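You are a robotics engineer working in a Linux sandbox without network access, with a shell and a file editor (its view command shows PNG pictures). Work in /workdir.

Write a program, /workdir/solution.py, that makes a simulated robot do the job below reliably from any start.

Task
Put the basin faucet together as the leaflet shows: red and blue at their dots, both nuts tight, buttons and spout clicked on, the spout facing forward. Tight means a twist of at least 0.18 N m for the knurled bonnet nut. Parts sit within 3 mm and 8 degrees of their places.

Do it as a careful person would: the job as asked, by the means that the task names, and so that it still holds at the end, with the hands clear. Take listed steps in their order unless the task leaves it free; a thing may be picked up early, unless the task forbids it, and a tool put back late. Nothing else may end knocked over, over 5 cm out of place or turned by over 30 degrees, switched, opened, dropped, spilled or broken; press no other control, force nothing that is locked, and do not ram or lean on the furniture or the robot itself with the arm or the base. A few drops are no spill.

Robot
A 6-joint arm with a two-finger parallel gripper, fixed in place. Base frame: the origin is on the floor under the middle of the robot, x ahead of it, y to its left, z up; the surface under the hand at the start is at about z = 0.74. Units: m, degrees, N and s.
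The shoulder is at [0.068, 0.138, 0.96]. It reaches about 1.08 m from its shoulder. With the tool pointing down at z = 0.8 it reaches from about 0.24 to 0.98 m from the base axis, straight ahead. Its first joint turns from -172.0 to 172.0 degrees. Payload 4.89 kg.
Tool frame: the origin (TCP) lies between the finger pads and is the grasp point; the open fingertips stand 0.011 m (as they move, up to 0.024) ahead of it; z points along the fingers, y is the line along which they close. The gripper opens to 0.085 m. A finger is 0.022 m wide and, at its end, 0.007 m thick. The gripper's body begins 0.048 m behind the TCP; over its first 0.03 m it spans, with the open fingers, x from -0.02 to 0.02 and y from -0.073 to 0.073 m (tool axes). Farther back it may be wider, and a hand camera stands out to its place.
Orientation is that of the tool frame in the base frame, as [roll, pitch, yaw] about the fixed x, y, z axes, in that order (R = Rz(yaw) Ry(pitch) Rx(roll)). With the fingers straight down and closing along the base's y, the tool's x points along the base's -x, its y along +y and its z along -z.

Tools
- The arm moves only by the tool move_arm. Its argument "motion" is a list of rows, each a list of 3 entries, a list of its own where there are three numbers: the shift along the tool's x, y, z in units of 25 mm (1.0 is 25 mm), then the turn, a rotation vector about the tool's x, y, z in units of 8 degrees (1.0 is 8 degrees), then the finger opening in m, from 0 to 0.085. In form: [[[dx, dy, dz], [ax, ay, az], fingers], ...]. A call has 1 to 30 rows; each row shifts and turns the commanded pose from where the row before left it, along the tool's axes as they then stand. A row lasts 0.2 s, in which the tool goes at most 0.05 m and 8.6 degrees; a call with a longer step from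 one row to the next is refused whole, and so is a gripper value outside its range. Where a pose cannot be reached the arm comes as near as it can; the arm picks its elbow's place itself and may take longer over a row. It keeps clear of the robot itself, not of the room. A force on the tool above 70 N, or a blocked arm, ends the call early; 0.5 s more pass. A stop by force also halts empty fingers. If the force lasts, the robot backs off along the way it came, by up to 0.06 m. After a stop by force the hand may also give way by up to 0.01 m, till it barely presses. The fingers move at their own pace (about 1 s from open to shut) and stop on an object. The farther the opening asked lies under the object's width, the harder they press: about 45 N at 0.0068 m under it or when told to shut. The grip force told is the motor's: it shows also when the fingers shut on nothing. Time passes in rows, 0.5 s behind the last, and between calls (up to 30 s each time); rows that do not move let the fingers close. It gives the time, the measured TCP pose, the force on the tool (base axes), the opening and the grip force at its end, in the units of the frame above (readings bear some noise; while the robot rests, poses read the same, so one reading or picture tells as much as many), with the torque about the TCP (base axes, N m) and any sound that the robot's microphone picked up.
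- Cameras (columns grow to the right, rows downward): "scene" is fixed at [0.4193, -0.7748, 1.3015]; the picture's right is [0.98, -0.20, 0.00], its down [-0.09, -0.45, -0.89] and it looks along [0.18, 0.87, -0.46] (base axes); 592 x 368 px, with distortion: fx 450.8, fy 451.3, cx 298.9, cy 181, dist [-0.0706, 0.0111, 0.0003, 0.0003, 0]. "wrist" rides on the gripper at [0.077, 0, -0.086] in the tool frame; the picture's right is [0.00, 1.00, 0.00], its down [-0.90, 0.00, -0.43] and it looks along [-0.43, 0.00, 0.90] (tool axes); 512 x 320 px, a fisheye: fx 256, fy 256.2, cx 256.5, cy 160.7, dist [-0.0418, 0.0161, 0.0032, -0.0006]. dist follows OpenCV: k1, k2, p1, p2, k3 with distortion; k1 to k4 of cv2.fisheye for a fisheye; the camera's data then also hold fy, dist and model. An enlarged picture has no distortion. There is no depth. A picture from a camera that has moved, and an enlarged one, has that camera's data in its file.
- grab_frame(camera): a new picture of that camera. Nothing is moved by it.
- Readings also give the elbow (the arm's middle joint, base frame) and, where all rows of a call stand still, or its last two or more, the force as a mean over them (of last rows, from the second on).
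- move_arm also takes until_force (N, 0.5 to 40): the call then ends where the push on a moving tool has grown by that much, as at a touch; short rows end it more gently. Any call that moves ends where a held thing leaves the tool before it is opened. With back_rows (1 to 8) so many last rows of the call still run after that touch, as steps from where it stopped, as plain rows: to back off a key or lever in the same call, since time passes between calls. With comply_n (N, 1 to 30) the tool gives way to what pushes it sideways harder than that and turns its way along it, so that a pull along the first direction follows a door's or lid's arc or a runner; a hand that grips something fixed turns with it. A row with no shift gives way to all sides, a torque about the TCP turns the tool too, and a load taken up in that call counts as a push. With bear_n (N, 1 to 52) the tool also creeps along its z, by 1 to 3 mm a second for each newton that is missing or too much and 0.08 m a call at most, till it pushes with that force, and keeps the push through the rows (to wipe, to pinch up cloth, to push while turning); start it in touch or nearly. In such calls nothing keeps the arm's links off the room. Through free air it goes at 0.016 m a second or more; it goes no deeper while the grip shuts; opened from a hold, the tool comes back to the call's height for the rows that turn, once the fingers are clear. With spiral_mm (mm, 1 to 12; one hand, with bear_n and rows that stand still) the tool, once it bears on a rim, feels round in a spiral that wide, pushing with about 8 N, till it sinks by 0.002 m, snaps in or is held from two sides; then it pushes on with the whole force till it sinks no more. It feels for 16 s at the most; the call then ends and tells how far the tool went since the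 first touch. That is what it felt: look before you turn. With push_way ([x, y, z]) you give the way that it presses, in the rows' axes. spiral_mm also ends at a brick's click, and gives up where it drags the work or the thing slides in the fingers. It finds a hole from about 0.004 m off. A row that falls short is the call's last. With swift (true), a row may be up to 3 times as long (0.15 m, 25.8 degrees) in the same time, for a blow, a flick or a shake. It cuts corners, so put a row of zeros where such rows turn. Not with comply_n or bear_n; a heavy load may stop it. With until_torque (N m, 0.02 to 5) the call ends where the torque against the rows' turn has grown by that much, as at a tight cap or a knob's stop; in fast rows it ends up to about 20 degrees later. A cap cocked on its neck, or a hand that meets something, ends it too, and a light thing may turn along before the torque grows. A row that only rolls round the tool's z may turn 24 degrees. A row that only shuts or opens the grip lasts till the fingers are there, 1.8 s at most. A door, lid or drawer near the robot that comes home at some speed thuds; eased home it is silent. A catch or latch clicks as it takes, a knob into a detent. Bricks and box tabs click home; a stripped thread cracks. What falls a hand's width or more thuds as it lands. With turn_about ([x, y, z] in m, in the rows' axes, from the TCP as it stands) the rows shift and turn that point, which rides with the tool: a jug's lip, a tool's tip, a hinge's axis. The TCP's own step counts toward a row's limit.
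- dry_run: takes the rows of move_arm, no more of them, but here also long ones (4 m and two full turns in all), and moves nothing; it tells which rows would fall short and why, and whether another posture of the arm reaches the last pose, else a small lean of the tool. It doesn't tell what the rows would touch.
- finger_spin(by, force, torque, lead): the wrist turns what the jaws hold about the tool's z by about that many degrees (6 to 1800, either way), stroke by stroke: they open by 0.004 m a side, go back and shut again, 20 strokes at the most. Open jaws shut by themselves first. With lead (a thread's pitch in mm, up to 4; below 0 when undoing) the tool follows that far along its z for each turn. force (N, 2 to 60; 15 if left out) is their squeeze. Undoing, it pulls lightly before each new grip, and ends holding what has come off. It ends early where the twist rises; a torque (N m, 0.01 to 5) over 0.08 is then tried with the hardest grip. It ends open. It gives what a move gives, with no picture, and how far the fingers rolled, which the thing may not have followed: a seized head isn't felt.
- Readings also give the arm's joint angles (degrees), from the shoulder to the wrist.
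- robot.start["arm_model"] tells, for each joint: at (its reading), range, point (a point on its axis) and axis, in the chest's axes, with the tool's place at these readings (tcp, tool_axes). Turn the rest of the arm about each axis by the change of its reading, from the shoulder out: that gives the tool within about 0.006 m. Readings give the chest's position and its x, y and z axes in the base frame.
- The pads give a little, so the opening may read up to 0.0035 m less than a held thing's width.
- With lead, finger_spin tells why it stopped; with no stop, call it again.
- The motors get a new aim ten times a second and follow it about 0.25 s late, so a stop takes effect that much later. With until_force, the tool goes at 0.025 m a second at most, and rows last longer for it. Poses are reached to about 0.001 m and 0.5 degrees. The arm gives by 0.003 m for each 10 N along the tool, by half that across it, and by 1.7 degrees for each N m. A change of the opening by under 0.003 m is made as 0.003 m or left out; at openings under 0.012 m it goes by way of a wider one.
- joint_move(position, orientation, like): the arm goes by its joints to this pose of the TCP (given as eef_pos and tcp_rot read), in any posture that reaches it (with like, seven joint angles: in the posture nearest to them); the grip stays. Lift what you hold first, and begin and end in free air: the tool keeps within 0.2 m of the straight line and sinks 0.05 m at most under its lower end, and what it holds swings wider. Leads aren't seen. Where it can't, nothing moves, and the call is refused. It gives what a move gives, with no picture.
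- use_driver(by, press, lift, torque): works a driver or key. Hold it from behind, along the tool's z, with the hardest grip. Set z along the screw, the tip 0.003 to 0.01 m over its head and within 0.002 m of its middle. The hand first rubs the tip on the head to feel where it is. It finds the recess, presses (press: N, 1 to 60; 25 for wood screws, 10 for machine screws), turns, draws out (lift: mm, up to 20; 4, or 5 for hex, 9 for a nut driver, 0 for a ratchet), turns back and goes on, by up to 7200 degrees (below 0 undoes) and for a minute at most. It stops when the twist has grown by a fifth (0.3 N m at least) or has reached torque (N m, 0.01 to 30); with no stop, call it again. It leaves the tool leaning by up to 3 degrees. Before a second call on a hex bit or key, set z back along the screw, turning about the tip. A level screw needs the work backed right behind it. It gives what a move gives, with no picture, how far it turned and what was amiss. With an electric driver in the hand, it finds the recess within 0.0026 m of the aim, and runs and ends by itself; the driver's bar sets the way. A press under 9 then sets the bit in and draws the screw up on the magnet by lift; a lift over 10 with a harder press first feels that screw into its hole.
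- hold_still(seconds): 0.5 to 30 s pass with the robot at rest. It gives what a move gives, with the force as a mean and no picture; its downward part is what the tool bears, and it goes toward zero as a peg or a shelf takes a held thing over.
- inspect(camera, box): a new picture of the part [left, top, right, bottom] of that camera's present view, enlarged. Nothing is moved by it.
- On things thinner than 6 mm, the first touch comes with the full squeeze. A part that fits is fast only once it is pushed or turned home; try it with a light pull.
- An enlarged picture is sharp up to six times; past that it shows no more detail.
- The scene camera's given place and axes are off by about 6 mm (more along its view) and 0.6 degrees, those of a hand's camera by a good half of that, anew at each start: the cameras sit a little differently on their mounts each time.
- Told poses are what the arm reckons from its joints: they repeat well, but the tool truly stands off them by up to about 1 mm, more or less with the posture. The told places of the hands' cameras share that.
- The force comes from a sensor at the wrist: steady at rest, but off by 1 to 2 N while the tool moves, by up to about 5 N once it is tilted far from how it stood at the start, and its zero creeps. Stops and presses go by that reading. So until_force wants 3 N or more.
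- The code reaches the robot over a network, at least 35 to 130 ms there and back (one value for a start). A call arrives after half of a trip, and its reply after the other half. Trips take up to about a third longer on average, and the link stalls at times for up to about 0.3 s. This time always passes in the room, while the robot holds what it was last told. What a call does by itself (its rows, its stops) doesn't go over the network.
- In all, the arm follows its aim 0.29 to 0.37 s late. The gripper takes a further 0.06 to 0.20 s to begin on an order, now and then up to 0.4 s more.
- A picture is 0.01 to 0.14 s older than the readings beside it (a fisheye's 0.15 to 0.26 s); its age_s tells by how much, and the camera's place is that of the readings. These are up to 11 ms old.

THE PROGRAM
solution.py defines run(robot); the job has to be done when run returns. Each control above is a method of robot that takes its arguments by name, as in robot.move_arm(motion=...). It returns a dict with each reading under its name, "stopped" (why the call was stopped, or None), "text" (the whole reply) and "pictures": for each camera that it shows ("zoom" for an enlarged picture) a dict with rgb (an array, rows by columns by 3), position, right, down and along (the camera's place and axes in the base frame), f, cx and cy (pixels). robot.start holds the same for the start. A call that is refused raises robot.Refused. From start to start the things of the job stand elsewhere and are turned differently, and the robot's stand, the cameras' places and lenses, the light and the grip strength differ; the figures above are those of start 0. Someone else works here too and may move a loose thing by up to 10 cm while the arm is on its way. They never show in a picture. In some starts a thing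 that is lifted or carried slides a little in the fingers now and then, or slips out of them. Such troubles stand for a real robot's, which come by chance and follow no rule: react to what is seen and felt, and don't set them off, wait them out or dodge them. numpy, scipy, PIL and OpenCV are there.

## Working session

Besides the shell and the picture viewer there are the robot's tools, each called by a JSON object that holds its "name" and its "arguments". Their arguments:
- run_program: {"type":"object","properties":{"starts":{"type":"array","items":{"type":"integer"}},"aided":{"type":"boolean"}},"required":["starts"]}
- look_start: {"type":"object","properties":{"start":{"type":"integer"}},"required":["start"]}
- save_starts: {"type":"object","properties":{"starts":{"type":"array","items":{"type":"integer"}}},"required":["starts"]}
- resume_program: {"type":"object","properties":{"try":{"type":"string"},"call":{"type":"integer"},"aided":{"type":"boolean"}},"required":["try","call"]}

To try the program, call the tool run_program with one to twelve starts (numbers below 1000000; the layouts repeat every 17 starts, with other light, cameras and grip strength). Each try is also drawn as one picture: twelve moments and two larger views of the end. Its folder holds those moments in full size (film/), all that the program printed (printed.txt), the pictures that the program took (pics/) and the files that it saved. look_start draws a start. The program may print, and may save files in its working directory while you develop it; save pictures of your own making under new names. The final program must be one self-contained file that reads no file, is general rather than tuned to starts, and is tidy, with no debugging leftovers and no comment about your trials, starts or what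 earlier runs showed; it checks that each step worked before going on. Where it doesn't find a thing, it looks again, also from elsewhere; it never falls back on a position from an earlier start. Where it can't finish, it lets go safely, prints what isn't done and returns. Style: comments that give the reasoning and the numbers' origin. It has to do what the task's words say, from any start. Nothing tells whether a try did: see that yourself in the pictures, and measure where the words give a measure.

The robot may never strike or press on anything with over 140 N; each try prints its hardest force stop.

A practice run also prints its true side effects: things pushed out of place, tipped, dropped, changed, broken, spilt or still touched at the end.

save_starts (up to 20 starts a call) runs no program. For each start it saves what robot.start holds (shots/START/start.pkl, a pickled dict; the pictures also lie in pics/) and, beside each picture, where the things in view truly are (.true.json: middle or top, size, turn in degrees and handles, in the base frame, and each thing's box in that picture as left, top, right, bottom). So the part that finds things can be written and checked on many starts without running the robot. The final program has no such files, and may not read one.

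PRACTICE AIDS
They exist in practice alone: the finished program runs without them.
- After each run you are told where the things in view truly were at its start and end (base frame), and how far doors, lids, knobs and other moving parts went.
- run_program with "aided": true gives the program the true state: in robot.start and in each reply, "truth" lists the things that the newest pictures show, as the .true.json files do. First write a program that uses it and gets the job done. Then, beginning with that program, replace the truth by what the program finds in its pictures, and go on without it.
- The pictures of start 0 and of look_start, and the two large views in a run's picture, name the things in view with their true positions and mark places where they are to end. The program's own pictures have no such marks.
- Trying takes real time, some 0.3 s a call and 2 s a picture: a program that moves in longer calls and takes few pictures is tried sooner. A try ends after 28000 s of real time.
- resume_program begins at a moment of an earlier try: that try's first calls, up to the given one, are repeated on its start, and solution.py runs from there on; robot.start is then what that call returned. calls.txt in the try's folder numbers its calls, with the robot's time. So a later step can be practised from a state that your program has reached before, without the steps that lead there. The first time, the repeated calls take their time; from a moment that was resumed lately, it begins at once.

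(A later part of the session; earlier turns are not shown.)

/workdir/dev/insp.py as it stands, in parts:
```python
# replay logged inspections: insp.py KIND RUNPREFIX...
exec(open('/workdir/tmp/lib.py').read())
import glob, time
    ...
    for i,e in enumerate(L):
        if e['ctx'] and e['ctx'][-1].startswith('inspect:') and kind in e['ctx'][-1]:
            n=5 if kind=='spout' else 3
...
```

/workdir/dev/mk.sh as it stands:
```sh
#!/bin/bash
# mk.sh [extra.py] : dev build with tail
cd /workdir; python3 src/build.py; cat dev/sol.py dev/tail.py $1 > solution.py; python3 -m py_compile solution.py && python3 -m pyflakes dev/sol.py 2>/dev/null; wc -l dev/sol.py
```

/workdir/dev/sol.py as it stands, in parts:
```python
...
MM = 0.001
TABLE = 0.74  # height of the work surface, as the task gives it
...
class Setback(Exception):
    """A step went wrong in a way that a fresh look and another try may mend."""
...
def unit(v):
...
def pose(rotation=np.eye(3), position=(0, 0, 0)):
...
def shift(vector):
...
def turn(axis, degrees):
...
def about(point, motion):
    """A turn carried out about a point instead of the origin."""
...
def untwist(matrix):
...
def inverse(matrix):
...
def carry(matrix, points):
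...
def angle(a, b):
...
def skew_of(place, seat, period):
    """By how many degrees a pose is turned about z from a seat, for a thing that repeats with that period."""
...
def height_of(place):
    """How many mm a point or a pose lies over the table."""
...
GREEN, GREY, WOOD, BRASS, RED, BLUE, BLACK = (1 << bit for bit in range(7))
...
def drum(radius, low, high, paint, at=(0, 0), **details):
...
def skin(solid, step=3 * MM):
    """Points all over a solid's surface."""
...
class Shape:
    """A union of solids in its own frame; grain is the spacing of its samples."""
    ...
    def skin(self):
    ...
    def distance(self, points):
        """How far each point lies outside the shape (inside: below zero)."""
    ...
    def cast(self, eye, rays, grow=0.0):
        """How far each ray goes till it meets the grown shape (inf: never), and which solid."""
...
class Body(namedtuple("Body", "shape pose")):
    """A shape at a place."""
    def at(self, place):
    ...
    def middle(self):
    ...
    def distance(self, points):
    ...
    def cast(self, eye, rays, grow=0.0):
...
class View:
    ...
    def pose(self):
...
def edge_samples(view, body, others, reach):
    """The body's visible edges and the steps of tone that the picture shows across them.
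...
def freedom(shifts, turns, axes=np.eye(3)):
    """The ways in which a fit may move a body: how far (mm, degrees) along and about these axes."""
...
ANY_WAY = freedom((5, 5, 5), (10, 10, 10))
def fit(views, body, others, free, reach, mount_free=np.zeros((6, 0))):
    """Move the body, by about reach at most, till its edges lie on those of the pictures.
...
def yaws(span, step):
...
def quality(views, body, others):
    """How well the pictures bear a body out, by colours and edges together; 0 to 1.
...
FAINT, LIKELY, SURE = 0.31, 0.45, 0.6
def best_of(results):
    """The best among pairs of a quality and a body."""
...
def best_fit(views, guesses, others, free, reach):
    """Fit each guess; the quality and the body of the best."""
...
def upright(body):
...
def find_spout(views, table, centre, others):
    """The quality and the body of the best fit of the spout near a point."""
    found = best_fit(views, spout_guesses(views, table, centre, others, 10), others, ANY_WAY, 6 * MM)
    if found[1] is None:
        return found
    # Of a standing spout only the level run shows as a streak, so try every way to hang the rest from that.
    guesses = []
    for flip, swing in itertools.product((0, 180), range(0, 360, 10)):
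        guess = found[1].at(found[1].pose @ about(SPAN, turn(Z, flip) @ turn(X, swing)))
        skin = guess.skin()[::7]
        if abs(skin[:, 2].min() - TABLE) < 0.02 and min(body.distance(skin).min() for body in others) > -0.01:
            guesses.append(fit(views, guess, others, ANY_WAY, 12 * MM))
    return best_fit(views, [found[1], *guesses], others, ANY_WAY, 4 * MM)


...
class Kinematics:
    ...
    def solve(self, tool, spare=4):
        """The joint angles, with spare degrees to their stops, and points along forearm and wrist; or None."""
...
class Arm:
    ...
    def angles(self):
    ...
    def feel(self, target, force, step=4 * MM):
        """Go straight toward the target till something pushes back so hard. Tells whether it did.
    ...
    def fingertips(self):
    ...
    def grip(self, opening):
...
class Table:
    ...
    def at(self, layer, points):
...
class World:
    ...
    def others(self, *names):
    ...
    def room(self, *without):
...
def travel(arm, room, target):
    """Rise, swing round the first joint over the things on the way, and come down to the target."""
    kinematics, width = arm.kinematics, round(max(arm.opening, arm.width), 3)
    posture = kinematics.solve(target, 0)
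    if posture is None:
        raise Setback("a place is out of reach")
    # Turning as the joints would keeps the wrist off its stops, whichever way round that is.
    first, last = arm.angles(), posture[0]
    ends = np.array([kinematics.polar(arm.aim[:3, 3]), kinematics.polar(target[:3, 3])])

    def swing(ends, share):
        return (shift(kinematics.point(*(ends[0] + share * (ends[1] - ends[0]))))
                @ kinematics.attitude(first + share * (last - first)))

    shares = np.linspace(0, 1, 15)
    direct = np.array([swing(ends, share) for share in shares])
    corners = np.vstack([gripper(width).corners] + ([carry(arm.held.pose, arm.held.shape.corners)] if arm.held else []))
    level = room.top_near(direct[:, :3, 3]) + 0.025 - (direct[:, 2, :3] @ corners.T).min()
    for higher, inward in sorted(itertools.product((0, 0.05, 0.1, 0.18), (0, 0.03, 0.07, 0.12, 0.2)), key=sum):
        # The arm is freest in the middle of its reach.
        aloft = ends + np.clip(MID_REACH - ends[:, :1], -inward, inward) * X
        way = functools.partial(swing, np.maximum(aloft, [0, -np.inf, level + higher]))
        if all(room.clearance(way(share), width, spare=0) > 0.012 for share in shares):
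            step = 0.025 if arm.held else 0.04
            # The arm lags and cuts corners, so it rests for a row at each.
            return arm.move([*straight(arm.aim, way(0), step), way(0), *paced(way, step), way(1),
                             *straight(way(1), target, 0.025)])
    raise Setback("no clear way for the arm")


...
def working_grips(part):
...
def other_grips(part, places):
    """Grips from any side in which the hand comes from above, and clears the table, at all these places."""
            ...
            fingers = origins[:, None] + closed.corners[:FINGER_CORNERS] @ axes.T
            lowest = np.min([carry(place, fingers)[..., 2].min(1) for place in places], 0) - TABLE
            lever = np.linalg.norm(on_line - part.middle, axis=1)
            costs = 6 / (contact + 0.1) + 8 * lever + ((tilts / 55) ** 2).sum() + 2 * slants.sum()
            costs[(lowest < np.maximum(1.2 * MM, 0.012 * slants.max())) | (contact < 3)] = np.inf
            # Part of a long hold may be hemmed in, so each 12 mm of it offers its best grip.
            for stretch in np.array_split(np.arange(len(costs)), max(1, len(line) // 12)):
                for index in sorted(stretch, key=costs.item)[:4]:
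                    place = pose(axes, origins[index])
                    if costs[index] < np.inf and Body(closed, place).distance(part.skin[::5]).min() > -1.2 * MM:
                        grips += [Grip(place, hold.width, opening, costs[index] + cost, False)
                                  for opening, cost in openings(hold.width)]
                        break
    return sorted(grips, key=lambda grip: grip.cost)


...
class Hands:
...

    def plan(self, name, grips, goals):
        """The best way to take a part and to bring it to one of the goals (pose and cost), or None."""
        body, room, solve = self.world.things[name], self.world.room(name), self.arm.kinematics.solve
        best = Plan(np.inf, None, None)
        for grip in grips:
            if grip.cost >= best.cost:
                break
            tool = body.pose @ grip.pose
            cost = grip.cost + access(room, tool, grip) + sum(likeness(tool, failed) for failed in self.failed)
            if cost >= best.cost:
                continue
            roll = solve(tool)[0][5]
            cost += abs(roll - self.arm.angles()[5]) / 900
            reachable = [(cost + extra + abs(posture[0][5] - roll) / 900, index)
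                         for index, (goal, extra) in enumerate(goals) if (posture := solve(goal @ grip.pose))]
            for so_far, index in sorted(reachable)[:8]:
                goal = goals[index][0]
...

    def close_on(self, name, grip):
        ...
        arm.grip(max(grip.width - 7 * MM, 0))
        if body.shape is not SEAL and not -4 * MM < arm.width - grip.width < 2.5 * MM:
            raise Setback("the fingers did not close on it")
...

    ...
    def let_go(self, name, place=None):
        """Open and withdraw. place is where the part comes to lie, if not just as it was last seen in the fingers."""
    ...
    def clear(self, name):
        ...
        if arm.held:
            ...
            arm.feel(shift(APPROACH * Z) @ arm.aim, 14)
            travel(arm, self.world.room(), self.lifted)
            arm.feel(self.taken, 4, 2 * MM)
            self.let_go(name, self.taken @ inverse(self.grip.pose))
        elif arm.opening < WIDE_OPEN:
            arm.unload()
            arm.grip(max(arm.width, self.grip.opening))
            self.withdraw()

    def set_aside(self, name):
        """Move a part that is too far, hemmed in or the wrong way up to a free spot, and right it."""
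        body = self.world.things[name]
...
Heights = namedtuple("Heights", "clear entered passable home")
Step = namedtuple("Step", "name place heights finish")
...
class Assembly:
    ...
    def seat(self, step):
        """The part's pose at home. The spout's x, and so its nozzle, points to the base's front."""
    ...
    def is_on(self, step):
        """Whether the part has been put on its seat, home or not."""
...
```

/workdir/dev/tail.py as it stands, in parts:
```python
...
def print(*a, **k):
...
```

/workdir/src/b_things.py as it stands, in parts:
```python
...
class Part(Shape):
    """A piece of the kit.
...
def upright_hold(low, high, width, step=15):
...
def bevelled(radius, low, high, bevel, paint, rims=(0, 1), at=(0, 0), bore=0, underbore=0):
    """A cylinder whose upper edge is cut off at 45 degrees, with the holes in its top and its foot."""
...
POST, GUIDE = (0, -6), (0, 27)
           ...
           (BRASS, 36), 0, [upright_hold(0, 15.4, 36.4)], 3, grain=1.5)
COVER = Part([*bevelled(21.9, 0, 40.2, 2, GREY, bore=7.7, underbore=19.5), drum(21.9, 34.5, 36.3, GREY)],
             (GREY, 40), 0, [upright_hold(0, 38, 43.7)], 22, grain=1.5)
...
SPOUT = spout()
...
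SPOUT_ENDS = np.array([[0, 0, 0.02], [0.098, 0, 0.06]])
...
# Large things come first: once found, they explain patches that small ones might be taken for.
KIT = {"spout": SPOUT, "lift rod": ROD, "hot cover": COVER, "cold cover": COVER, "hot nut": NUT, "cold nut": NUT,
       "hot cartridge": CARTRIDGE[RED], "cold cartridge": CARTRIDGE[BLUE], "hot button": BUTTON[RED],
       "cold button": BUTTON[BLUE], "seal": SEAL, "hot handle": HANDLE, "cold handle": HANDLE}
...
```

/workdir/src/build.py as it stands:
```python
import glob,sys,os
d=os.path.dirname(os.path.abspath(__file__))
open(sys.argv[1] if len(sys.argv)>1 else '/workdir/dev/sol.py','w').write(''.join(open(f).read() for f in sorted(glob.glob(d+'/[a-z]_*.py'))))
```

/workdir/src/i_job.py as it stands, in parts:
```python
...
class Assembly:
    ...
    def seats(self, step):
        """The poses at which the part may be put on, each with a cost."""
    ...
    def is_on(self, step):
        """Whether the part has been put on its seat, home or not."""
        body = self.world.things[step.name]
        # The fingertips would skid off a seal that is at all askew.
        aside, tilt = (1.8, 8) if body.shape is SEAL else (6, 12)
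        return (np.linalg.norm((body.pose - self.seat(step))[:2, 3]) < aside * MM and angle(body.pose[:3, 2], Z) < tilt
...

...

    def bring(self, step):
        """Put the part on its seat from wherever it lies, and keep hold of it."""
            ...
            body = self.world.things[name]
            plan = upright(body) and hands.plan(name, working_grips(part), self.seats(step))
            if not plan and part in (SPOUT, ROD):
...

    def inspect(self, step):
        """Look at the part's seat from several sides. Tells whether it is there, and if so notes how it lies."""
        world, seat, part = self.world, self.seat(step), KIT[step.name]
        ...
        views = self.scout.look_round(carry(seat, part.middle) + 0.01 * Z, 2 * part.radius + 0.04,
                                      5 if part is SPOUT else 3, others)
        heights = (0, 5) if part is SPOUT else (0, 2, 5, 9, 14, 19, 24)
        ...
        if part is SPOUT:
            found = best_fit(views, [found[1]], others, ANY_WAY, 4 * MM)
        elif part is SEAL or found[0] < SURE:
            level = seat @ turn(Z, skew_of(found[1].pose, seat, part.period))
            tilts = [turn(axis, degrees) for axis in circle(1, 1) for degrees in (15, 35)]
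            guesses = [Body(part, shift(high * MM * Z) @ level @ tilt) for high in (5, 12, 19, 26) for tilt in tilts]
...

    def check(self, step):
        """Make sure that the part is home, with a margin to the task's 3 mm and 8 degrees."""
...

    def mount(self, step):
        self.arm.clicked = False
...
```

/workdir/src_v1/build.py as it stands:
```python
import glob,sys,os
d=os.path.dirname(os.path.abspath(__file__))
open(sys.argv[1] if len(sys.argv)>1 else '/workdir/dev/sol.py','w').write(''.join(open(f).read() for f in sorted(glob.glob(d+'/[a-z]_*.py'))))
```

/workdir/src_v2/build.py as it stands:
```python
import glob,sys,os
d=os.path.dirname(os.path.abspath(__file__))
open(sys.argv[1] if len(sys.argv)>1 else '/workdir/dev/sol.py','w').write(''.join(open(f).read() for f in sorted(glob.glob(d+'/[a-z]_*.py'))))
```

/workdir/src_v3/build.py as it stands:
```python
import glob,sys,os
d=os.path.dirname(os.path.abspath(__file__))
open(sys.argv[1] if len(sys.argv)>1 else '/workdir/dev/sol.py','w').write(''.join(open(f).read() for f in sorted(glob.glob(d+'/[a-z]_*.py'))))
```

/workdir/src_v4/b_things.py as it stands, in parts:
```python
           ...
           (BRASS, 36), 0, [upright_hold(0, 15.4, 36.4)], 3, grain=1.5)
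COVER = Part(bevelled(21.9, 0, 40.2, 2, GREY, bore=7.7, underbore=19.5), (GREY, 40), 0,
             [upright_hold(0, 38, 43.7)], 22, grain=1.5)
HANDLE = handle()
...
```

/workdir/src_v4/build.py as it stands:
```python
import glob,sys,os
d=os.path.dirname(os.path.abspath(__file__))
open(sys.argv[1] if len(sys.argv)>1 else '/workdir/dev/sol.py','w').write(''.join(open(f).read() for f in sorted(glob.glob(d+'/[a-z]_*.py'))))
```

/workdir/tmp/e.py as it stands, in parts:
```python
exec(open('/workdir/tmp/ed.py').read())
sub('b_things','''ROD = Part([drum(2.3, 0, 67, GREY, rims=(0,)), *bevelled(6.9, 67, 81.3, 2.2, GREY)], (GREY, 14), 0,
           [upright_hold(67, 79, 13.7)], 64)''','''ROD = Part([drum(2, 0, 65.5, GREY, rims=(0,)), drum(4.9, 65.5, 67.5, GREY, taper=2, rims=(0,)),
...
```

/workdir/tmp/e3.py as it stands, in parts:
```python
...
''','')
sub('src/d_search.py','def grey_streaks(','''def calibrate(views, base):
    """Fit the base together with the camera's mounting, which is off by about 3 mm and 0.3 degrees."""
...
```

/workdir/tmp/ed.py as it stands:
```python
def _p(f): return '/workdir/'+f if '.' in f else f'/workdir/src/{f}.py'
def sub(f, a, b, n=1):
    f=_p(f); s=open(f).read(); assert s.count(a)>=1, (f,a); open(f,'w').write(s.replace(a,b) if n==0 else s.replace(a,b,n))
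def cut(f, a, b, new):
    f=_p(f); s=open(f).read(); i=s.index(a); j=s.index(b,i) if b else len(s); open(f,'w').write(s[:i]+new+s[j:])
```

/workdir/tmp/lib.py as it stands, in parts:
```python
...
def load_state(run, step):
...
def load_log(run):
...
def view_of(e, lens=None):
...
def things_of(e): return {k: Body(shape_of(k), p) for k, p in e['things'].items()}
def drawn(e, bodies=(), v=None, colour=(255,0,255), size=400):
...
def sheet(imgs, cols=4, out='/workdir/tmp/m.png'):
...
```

```bash
cd /workdir; cat > tmp/t1.py <<'E'
exec(open('/workdir/tmp/lib.py').read())
D=[]
for run in ('045_start236','045_start237','045_start240','042_start207','045_start243','045_start244'):
  L = load_log(run)
  for name in ('hot cover','cold cover'):
    idx=[i for i,e in enumerate(L) if e['ctx'] and e['ctx'][-1]=='inspect:'+name][-3:]
    T=things_of(L[idx[-1]+1]); b=T.pop(name); V=[view_of(L[i]) for i in idx]
    b=b.at(shift([*b.middle()[:2],TABLE+.03]))
    b=fit(V,b,list(T.values()),freedom((3,3,0),(0,0,0)),2*MM)
    D.append((V,b,list(T.values())))
  del L
def off(r,z):
    # per-view least squares of dr,dz for one rim
    A=[];y=[];w=[]
    for V,b,o in D:
        s=Body(Shape([drum(r,z-.1,z,0,rims=(1,))],grain=1.5),b.pose)
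        for v in V:
            p,ac,of,st=edge_samples(v,s,o,0.8*MM)
            keep=b.cast(v.eye,unit(p-v.eye),-0.4*MM)[0]>np.linalg.norm(p-v.eye,axis=1)-MM
            k=(st*np.exp(-.5*(of/.0006)**2)).argmax(1); i=np.arange(len(k))
            rad=unit((p-b.pose[:3,3])*[1,1,0])
            A+=list(np.c_[(rad*ac).sum(1),ac[:,2]][keep]); y+=list(of[i,k][keep]); w+=list(st[i,k][keep])
    A,y,w=map(np.array,(A,y,w)); x=np.linalg.lstsq(A*w[:,None],y*w,rcond=None)[0]*1e3
    return x,w.mean()
for r,z in ((19.9,40.2),(21.9,38.2),(7.7,40.2),(21.9,0),(21.9,34.5),(21.9,36.3)):
    for it in range(4):
        x,w=off(r,z); r+=x[0]; z+=x[1]
    print(round(r,2),round(z,2),round(w,2))
E
python3 tmp/t1.py
```

```text
19.89 40.78 0.84
21.91 38.37 0.87
7.33 40.23 0.97
21.77 0.1 0.69
22.06 35.34 0.88
22.18 37.19 0.89
```

```bash
cd /workdir; cat > tmp/e1.py <<'E'
exec(open('/workdir/tmp/ed.py').read())
sub('b_things','''[*bevelled(21.9, 0, 40.2, 2, GREY, bore=7.7, underbore=19.5), drum(21.9, 34.5, 36.3, GREY)]''','''[*bevelled(22, 0, 40.7, 2.15, GREY, bore=7.35, underbore=19.5), drum(22, 35.3, 37, GREY)]''')
E
python3 tmp/e1.py; python3 dev/insp.py cover 045 042
```

```text
045_start236 p72 q0.69 [ 0.6 -0.1  2.9] | p75 q0.70 [-0.1 -0.   0.9] | p79 q0.71 [ 0.5 -0.1  2.9] | p82 q0.71 [ 0.  -0.2  0.5] | p86 q0.74 [ 1.1 -0.6  0.7] | p93 q0.76 [ 0.5 -0.7  1. ]
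045_start237 p78 q0.74 [-0.6 -0.1  0.9] | p85 q0.79 [-0.  -0.   0.6]
045_start238 p64 q0.80 [0.5 0.5 1.2] | p95 q0.79 [-0.5  0.4  0.5]
045_start240 p58 q0.84 [ 0.1 -0.   0. ] | p65 q0.84 [-0.1 -0.3 -0.2]
045_start243 p75 q0.80 [ 0.2 -0.5  1.5] | p82 q0.70 [ 0.5 -0.2  0.7]
045_start244 p59 q0.81 [0.6 0.2 0.9] | p66 q0.79 [ 0.5 -0.7  0.9]
045_start245 p63 q0.79 [-0.   0.   0.7] | p70 q0.71 [0.1 0.6 0.7]
045_start257 p58 q0.82 [ 1.4  0.8 -0.1] | p65 q0.83 [ 1.3 -0.1 -0. ]
042_start207 p61 q0.79 [ 0.6 -0.2  0.2] | p68 q0.80 [ 1.  -0.6  0.1]
042_start208 p58 q0.80 [-0.6  0.5 -0.1] | p69 q0.84 [-0.6  0.7 -0.2]
042_start213 p62 q0.76 [0.2 0.3 1.5] | p69 q0.79 [ 0.5 -1.1  0.4]
042_start214 p57 q0.81 [-0.6 -0.   0.4] | p68 q0.82 [-0.9  0.1  0.6]
042_start215 p71 q0.79 [-0.9  0.1  0.5] | p78 q0.79 [-0.6 -0.2  0.9]
042_start216 p62 q0.71 [-0.6 -0.8  0.7] | p69 q0.73 [-1.4  0.5  0.5]
042_start217 p62 q0.75 [ 0.  -0.4  1.4] | p77 q0.81 [0.2 0.2 0.4]
042_start218 p60 q0.76 [-0.8  0.8  1.4] | p91 q0.79 [-0.7  1.8  0.6]
```

```bash
cd /workdir; cat > tmp/e1.py <<'E'
exec(open('/workdir/tmp/ed.py').read())
sub('b_things','''COVER = Part([*bevelled(22, 0, 40.7, 2.15, GREY, bore=7.35, underbore=19.5), drum(22, 35.3, 37, GREY)],
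             (GREY, 40), 0, [upright_hold(0, 38, 43.7)], 22, grain=1.5)''','''COVER = Part(bevelled(21.9, 0, 40.2, 2, GREY, bore=7.7, underbore=19.5), (GREY, 40), 0,
             [upright_hold(0, 38, 43.7)], 22, grain=1.5)''')
sub('g_scout','''    first, last = arm.angles(), posture[0]
''','''    first, last = np.clip(arm.angles(), *(kinematics.ranges + [1, -1]).T), posture[0]
''')
sub('h_hands','''Body(closed, place).distance(part.skin[::5]).min() > -1.2 * MM:''','''Body(closed, place).distance(near).min() > -0.3 * MM:''')
sub('h_hands','''                    place = pose(axes, origins[index])
''','''                    place = pose(axes, origins[index])
                    # A pad's edge that rides up on a bend by as little as 1 mm tips the part by some degrees.
                    near = np.vstack([part.skin[::5], part.skin[abs(part.skin - on_line[index]).max(1) < 0.018]])
''')
sub('h_hands','''< arm.width - grip.width < 2.5 * MM:''','''< arm.width - grip.width < 1 * MM:''')
sub('h_hands','''    def plan(self, name, grips, goals):
        """The best way to take a part and to bring it to one of the goals (pose and cost), or None."""''','''    def plan(self, name, grips, goals, finally_at=None):
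        """The best way to take a part and to bring it to one of the goals (pose and cost), or None.

        With finally_at, the wrist must be able to turn a working grip on from the goal to that pose.
        """''')
sub('h_hands','''            reachable = [(cost + extra + abs(posture[0][5] - roll) / 900, index)
                         for index, (goal, extra) in enumerate(goals) if (posture := solve(goal @ grip.pose))]
''','''            rolls = {index: posture[0][5] for index, (goal, _) in enumerate(goals)
                     if (posture := solve(goal @ grip.pose))}
            if grip.working and finally_at is not None:
                last = solve(finally_at @ grip.pose)
                rolls = {index: there for index, there in rolls.items() if last and abs(last[0][5] - there) < 180}
            reachable = [(cost + goals[index][1] + abs(there - roll) / 900, index) for index, there in rolls.items()]
''')
E
python3 tmp/e1.py; cat > tmp/t1.py <<'E'
exec(open('/workdir/tmp/lib.py').read())
import time
L = load_log('045_start245'); j = load_state('045_start245','spout')
st=Step("spout", POST, Heights(72, 50, 45, 42.5), None); seat=j.seat(st)
for rng in ((126,131),(132,137)):
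    V=[view_of(e) for e in L[slice(*rng)]]; others=j.world.others('spout')
    t=time.process_time()
    G=[Body(SPOUT, shift(h*MM*Z)@seat@yaw@turn(Y,d)) for h,d in ((0,0),(4,6),(8,14),(12,22)) for yaw in yaws(360,7.5)]
    G.sort(key=lambda g:-quality(V,g,others))
    f=best_fit(V,G[:8],others,freedom((1,1,3),(3,3,10)),8*MM); print(f[0])
    f=best_fit(V,[f[1]],others,ANY_WAY,4*MM)
    print(f[0],untwist(inverse(seat)@f[1].pose)*[1e3,1e3,1e3,57,57,57],time.process_time()-t,(carry(f[1].pose,np.array([.0485,0,.052]))-L[rng[0]]['truth']['faucet spout'][0]['centre'])*1e3)
sheet([drawn(e,[f[1]],size=500) for e in L[132:137]],3)
E
python3 tmp/t1.py
```

```text
0.4791335489242205
0.5302793487608879 [-0.19 -0.35  9.3   1.37 22.13 26.43] 34.048018686999995 [-0.89  0.27 -1.46]
0.4993092835848448
0.5550598774532379 [ 0.   -1.58  9.67  1.33 23.56 27.39] 29.663317156999994 [-1.22 -0.09 -2.6 ]
```

View /workdir/tmp/m.png

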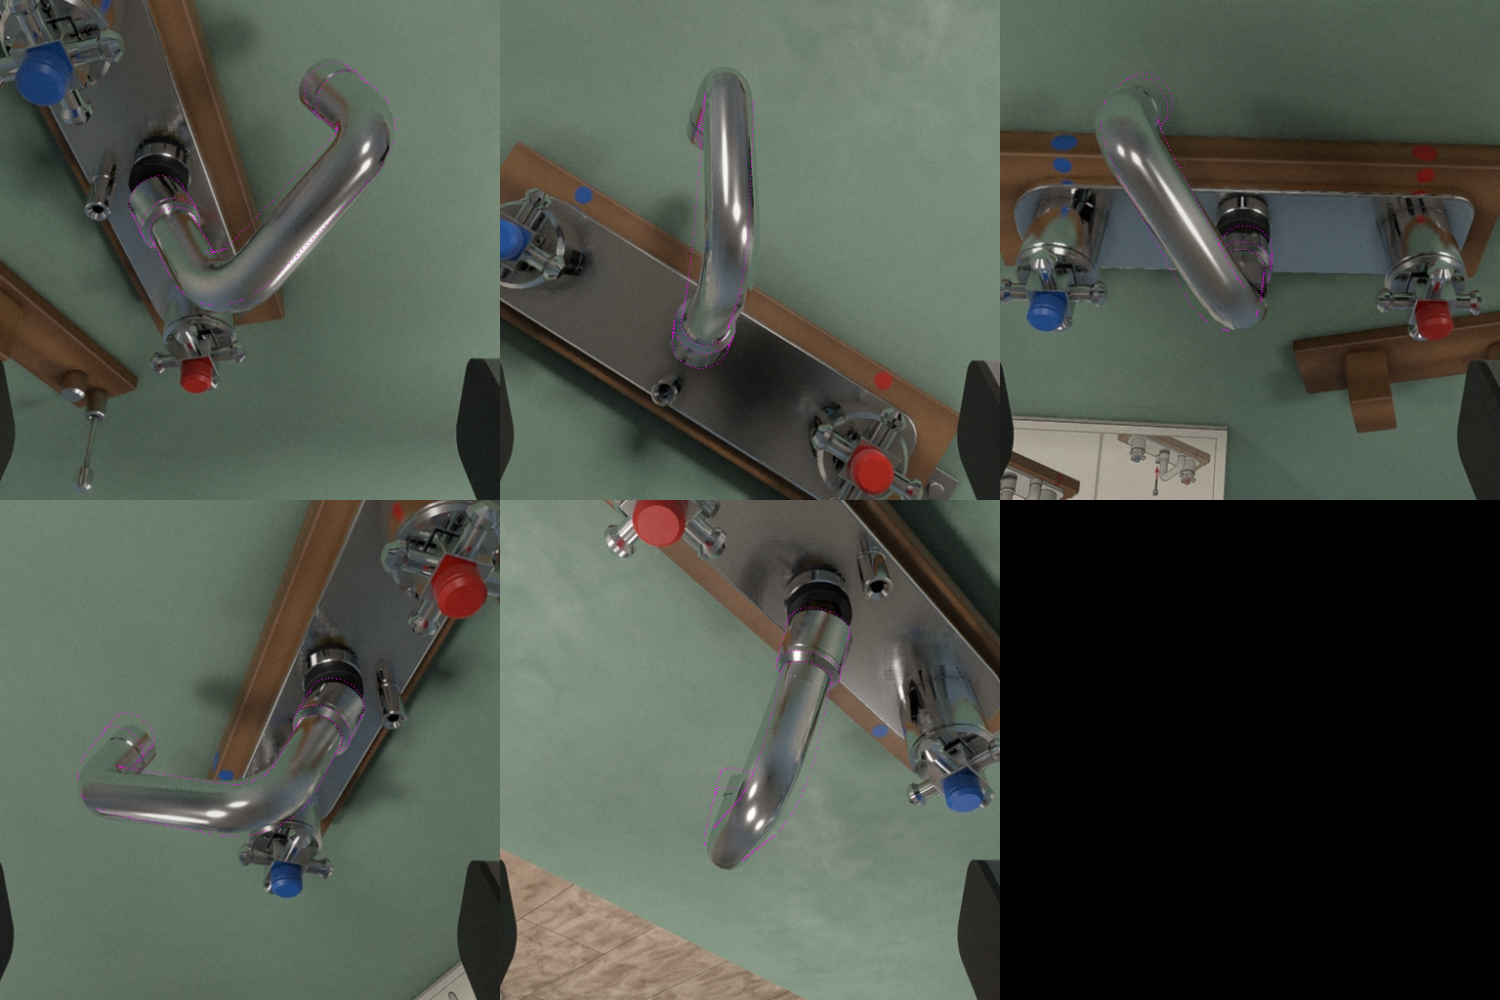

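```bash
cd /workdir; cat > tmp/t1.py <<'E'
exec(open('/workdir/tmp/lib.py').read())
import time
L = load_log('045_start245'); j = load_state('045_start245','spout')
st=Step("spout", POST, Heights(72, 50, 45, 42.5), None); seat=j.seat(st)
def jiggle(views, found, others):
    while True:
        body=found[1]
        guesses=[body.at(about(pivot, turn(axis, 12)) @ body.pose) for axis in (X,Y,Z,-X,-Y,-Z) for pivot in carry(body.pose, SPOUT_ENDS)]
        tried=best_fit(views,[fit(views,g,others,ANY_WAY,8*MM) for g in guesses],others,ANY_WAY,4*MM)
        print('   ',tried[0])
        if tried[0] < found[0]+0.01: return found
        found=tried
for rng in ((126,131),(132,137),(137,143),(146,152)):
    V=[view_of(e) for e in L[slice(*rng)]]; others=j.world.others('spout')
    t=time.process_time()
    b=things_of(L[rng[1]])['spout']
    f=jiggle(V,(quality(V,b,others),b),others)
    print(f[0],untwist(inverse(seat)@f[1].pose)*[1e3,1e3,1e3,57,57,57],time.process_time()-t,(carry(f[1].pose,np.array([.0485,0,.052]))-L[rng[0]]['truth']['faucet spout'][0]['centre'])*1e3)
E
python3 tmp/t1.py
```

```text
    0.48461709238410633
    0.48759515846791557
0.48461709238410633 [  9.54   8.07 -16.96   8.2   -7.6   18.39] 9.328715535999999 [-4.39 13.49 -0.02]
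    0.49033992596145937
    0.48707512907350986
0.49033992596145937 [  9.23   6.12 -15.95   7.64  -6.81  19.19] 8.255605751 [-5.05 13.63  0.46]
    0.5276596019423581
0.52460648274579 [  81.8    53.4   -23.22  -27.57    9.93 -145.55] 4.630749901999998 [-0.94 -3.98 -1.73]
    0.5051294250769247
0.5437692777195362 [  78.9    55.51  -21.89  -29.14   12.99 -145.46] 4.827304643999998 [ 1.08 -3.06 -0.7 ]
```

```bash
cd /workdir; cat > tmp/e1.py <<'E'
exec(open('/workdir/tmp/ed.py').read())
sub('d_search','''        if abs(skin[:, 2].min() - TABLE) < 0.02 and min(body.distance(skin).min() for body in others) > -0.01:
''','''        # It has to rest on the table or on another thing, within what a guess may be off by.
        if abs(min(skin[:, 2].min() - TABLE, *(2 * body.distance(skin).min() for body in others))) < 0.02:
''')
sub('i_job','''            found = best_fit(views, [found[1]], others, ANY_WAY, 4 * MM)
        elif''','''            found = best_fit(views, [found[1]], others, ANY_WAY, 4 * MM)
            if found[0] < SURE:
                found = best_of([found, find_spout(views, world.table, found[1].middle(), others)])
        elif''')
sub('i_job','''    def inspect(self, step):
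        """Look at the part's seat from several sides.''','''    def inspect(self, step, sides=3):
        """Look at the part's seat from several sides.''')
sub('i_job','''5 if part is SPOUT else 3, others)''','''sides + 2 * (part is SPOUT), others)''')
cut('i_job','''    def check(self, step):''','''    def mount(self''','''    def is_home(self, step):
        """Whether the part was seen at home, with a margin to the task's 3 mm and 8 degrees."""
        (part, place), seat = self.world.things[step.name], self.seat(step)
        aside = (carry(place, part.middle * Z) - seat[:3, 3])[:2]
        return (np.linalg.norm(aside) < 2.5 * MM and height_of(place) < step.heights.passable
                and angle(place[:3, 2], Z) < 6.5 and abs(skew_of(place, seat, part.period)) < 6.5)

    def check(self, step):
        """Three views can misjudge a height by some mm, so six have to agree before the work is done again."""
        if not any(self.inspect(step, sides) and self.is_home(step) for sides in (3, 6)):
            raise Setback("it does not sit right")

''')
sub('i_job','''hands.plan(name, working_grips(part), self.seats(step))''','''self.plan_working_grip(step, self.seats(step))''')
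sub('i_job','''        body = self.world.things[step.name]
        plan = hands.plan(step.name, working_grips(body.shape), [(body.pose, 0)])
''','''        plan = self.plan_working_grip(step, [(self.world.things[step.name].pose, 0)])
''')
sub('i_job','''    def bring(self, step):''','''    def plan_working_grip(self, step, goals):
        part = KIT[step.name]
        return self.hands.plan(step.name, working_grips(part), goals, self.seat(step) if part is SPOUT else None)

    def bring(self, step):''')
sub('h_hands','if grip.working and finally_at is not None:','if finally_at is not None:')
sub('h_hands','the wrist must be able to turn a working grip on from the goal to that pose.','the wrist must be able to turn the part on from the goal to that pose.')
E
python3 tmp/e1.py; grep -n "def mount" -B3 src/i_job.py; python3 dev/insp.py spout 045
```

```text
270-        if not any(self.inspect(step, sides) and self.is_home(step) for sides in (3, 6)):
271-            raise Setback("it does not sit right")
272-
273:    def mount(self, step):
045_start236 p158 q0.74 [-0.3 -1.   0.5] tilt13 h51 26s | p164 q0.74 [ 0.5 -1.   0.1] tilt0 h43 17s
045_start237 p154 q0.78 [-0.4  0.1  0.3] tilt7 h45 16s | p160 q0.79 [-0.3  0.1  0.1] tilt0 h43 16s
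045_start238 
045_start240 p130 q0.78 [-0.4 -0.5 -0.5] tilt6 h45 16s | p136 q0.81 [-0.6 -0.  -0.2] tilt0 h43 16s
045_start243 p151 q0.79 [ 0.7 -0.3 -0.4] tilt6 h45 15s | p157 q0.78 [ 0.5  0.1 -0.1] tilt0 h43 16s
045_start244 p126 q0.78 [ 0.8 -0.8  0.3] tilt6 h45 16s | p132 q0.81 [ 1.3 -0.5  0.1] tilt0 h43 15s
045_start245 p126 q0.62 [ 0.1  0.6 -4. ] tilt21 h44 24s | p132 q0.76 [-0.4 -0.1 -0. ] tilt25 h54 24s | p173 q0.75 [-0.3  0.3 -0.3] tilt6 h45 15s | p179 q0.79 [-0.5 -0.1  0.1] tilt0 h43 16s
045_start257 p130 q0.76 [ 1.5  0.1 -0.3] tilt6 h45 16s | p136 q0.77 [ 1.2  0.1 -0.5] tilt0 h42 16s
```

```bash
cd /workdir; dev/tr 045_start236 spout "lift rod" | grep -v "fit \|find_spout" | cut -c1-150 | head -40
```

```text
==== spout #571 cpu 236
1432.9 #589 p146 confirm:spout -> True <spout [695.66 566.84 17.29] up-0.17 yaw106 err[ 2. -0.5 -1.2]>
1432.9 #589 p146 plan:spout -> 
1432.9 #589 p146 plan:spout -> Plan(0.99 w0.041 other [ 0. 18.92 48.5 ] z[-0. -1. -0.]) 
1432.9 #589 p146 plan:spout -> 
1460.3 #593 p147 feel:7 -> False tip 14.2 F[-0.8 -2.8 -0.9] w0.0415 g0.1 
1462.6 #594 p147 close_on:spout -> [48.88 -0. 19.5 ] axis[-57.3 0. -0. ] <spout [695.62 566.47 17.3 ] up-0.17 yaw107 err[ 1.9 -0.8 -1.2]>
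1466.3 #595 p147 feel:14 -> False held@[-153.66 185.91 75.4 ] F[-0.9 -2.8 -3.1] w0.0227 g39.6 
1473.2 #600 p149 check_held: -> [49.23 0.52 19.52] axis[-57.3 -0.38 -0. ] <spout [487.82 596.74 39.68] up-0.00 yaw120 err[ 0.7 -0.1 -1.3]>
1479.8 #602 p149 feel:4,0.002 -> True held@[-319.01 83.14 13.77] F[-1.4 -2.4 -1.8] w0.0227 g39.4 
1484.6 #604 p149 feel:12 -> False tip 60.1 F[-0.7 -2.3 0. ] w0.0408 g0.1 
1484.6 #604 p149 set_aside:spout -> 
1514.7 #622 p155 confirm:spout -> True <spout [489.76 597.5 12.41] up-0.05 yaw118 err[ 1.7 -0.4 -0.7]>
1514.7 #622 p155 plan:spout -> Plan(3.21 w0.041 other [ 0. 16.38 64.96] z[-0. -0.87 -0.5 ]) 
1545.0 #626 p156 feel:7 -> False tip 5.9 F[-0.2 -3.8 -2.5] w0.0413 g0.0 
1546.8 #627 p156 close_on:spout -> [47.82 -0. 47.47] axis[-49.62 0. -28.65] <spout [489.46 597.81 12.35] up-0.05 yaw118 err[ 1.4 -0.1 -0.8]>
1550.4 #628 p156 feel:14 -> False held@[-320.53 83.57 63.93] F[-0.4 -4.1 -5.3] w0.024 g41.2 
1559.3 #633 p158 check_held: -> [47.75 -0.14 47.51] axis[-49.62 0.15 -28.65] <spout [615.27 243.75 121.19] up1.00 yaw-159 err[-1.6 1.4 -4.1]>
1565.0 #635 p158 feel:4,0.002 -> True held@[-0.17 -5.37 58.09] F[ 0.1 -3.2 -3.3] w0.024 g50.2 
1567.8 #636 p158 bear:10 -> held@[ 0.29 -4.3 42.85] F[ 1. -0.8 8.7] w0.024 g50.0 
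1570.0 #638 p158 feel:4,0.002 -> True held@[ 0.62 -4.48 43.78] F[ 0.6 -2. 0.6] w0.0235 g49.6 
1576.0 #640 p158 feel:12 -> False tip 110.2 F[ 0.2 -3. -2. ] w0.0408 g0.1 
1602.1 #655 p163 inspect:spout -> True [ 0.15 0.26 -0.46 4.49 -0.48 11.95]
1602.1 #655 p163 plan:spout -> Plan(0.06 w0.041 work [ 0. 0. 59.92] z[ 0. 0. -1.]) 
1624.9 #659 p164 feel:7 -> False tip 80.4 F[-1.1 -2. 0. ] w0.0408 g0.0 
1627.1 #660 p164 close_on:spout -> [-0. 0. 60.7] axis[ 0. 0. -57.3] <spout [635.89 220.39 91.93] up1.00 yaw-117 err[4.3 7.7 2.7]>
1628.3 #661 p164 feel:4,0.002 -> True held@[ 0.82 -6. 42.09] F[-1. -2.1 0.1] w0.0227 g45.1 
1632.3 #663 p164 bear:12 -> held@[ 0.19 -6.28 41. ] F[-4.1 -2.3 12.9] w0.0227 g44.4 
1635.1 #664 p164 bear:19 -> held@[ 0.04 -5.73 40.9 ] F[-4.8 -2.3 18.8] w0.0227 g44.5 
1637.8 #665 p164 bear:26 -> held@[ 0.24 -5.31 40.5 ] F[-4.3 -1.2 25. ] w0.0227 g45.2 
1640.6 #666 p164 bear:33 -> held@[ 0.44 -5.06 39.7 ] F[-6.7 -1.8 33.4] w0.0227 g45.0 
 !! move_arm snap None
1643.4 #667 p164 bear:40 -> held@[ 0.23 0.3 32.81] F[ 1.7 7.9 38.1] w0.0227 g45.0 CLICKED 
1646.2 #668 p164 bear:46 -> held@[ 0.15 0.45 32.71] F[ 0.9 7.2 45.6] w0.0227 g45.6 CLICKED 
1652.3 #671 p164 feel:12 -> False tip 110.9 F[-0.9 -1.8 -0.5] w0.0413 g0.0 CLICKED 
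1677.8 #686 p169 inspect:spout -> True [ 0.15 0.1 0.5 -0.07 -0.1 -0.1 ]
The spout is on.
==== lift rod #686 cpu 318
```

```bash
cd /workdir; cat > tmp/e1.py <<'E'
exec(open('/workdir/tmp/ed.py').read())
sub('h_hands','''            travel(arm, self.world.room(), self.lifted)
            arm.feel(self.taken, 4, 2 * MM)
''','''            try:
                travel(arm, self.world.room(), self.lifted)
            except Setback:
                if not arm.held:
                    raise
                # With no way back, it is set down on what lies below.
                arm.feel(shift(-(height_of(arm.fingertips()) - 2) * MM * Z) @ arm.aim, 4, 2 * MM)
                return self.let_go(name)
            arm.feel(self.taken, 4, 2 * MM)
''')
E
python3 tmp/e1.py; cat > dev/plans.py <<'E'
exec(open('/workdir/tmp/lib.py').read())
import glob,time
st=Step("spout", POST, Heights(72, 50, 45, 42.5), None)
for pre in sys.argv[1:]:
  for d in sorted(glob.glob(f'/workdir/runs/{pre}*')):
    run=d.split('/')[-1]
    if not glob.glob(d+'/state_spout.pkl'): continue
    L=load_log(run); j=load_state(run,'spout'); out=[]
    for i,e in enumerate(L):
        if e['ctx'] and e['ctx'][-1]=='close_on:spout':
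            j.world.things=things_of(e); b=j.world.things['spout']; t=time.process_time()
            if j.is_on(st): plan=j.plan_working_grip(st,[(b.pose,0)])
            else: plan=upright(b) and j.plan_working_grip(st,j.seats(st)) or j.hands.plan('spout',other_grips(SPOUT,[b.pose,j.seat(st)]),j.seats(st))
            out.append(('on ' if j.is_on(st) else '')+('aside ' if len(e['ctx'])>1 else '')+(f"{plan.cost:.1f} {np.round(plan.grip.pose[:3,3]*1e3)} y{skew_of(plan.goal,j.seat(st),360):.0f}" if plan else 'NONE')+f" {time.process_time()-t:.0f}s")
    print(run,int(run.split('t')[-1])%17,' | '.join(out),flush=True); del L
E
python3 dev/plans.py 039 042 045
```

```text
039_start205 1 aside 4.6 [ 4. 16. 58.] y-50 2s | 2.7 [ 0. 15. 63.] y-20 1s | on 0.1 [ 0.  0. 60.] y-25 0s
039_start212 8 aside NONE 1s | 2.6 [ 0. 15. 60.] y-20 1s | on 0.1 [ 0.  0. 60.] y-20 0s
042_start207 3 1.3 [-3.  2. 55.] y-40 6s | on 0.1 [ 0.  0. 60.] y-18 0s
042_start208 4 aside NONE 0s | aside NONE 0s | aside NONE 0s | 3.3 [ 0. 15. 50.] y-50 1s | on 0.1 [ 0.  0. 60.] y-50 0s
042_start213 9 aside NONE 0s | 2.6 [ 0. 15. 60.] y-30 1s | on 0.1 [ 0.  0. 60.] y-7 0s
042_start214 10 3.2 [ -0. -17.  58.] y-40 2s | on 0.1 [ 0.  0. 60.] y-41 0s
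042_start215 11 2.5 [ 0. 15. 60.] y-20 1s | on 0.1 [ 0.  0. 60.] y-27 0s
042_start216 12 aside NONE 0s | 2.6 [ -0. -15.  63.] y20 1s | on 0.1 [ 0.  0. 60.] y-6 0s
042_start217 13 1.8 [-5.  8. 52.] y0 3s | on 0.1 [ 0.  0. 60.] y-6 0s
042_start218 14 aside NONE 1s | 2.5 [ 0. 13. 55.] y-20 1s | on 0.1 [ 0.  0. 60.] y33 0s
045_start236 15 aside NONE 0s | 3.3 [ 0. 17. 58.] y-30 1s | on 0.1 [ 0.  0. 60.] y12 0s
045_start237 16 aside NONE 1s | 2.6 [ 0. 15. 60.] y30 1s | on 0.1 [ 0.  0. 60.] y-16 0s
045_start238 0 0.2 [ 0.  0. 60.] y0 0s
045_start240 2 aside NONE 1s | 2.5 [ 0. 15. 60.] y-20 1s | on 0.1 [ 0.  0. 60.] y4 0s
045_start243 5 aside NONE 2s | 2.6 [ 0. 15. 63.] y-20 1s | on 0.0 [ 0.  0. 60.] y-25 0s
045_start244 6 2.7 [-3. 10. 56.] y-40 2s | on 0.1 [ 0.  0. 60.] y-37 0s
045_start245 7 3.4 [ 0. 16. 60.] y-30 2s | on 0.1 [ 0.  0. 60.] y18 0s | 1.4 [ 44.   0. 106.] y0 6s | 1.5 [ 44.   0. 106.] y0 7s | aside NONE 0s | 2.6 [ 0. 15. 60.] y-20 1s | on 0.0 [ 0.  0. 60.] y-28 0s
045_start257 2 aside NONE 1s | 2.5 [ 0. 15. 60.] y-20 1s | on 0.1 [ 0.  0. 60.] y-20 0s
```

```bash
cd /workdir; dev/mk.sh; cp -r src src_v5; df -h /workdir | tail -1; du -sh runs
```

```text
2045 dev/sol.py
/dev/vda        252G  8.6G   73G  11% /
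6.9G	runs
```

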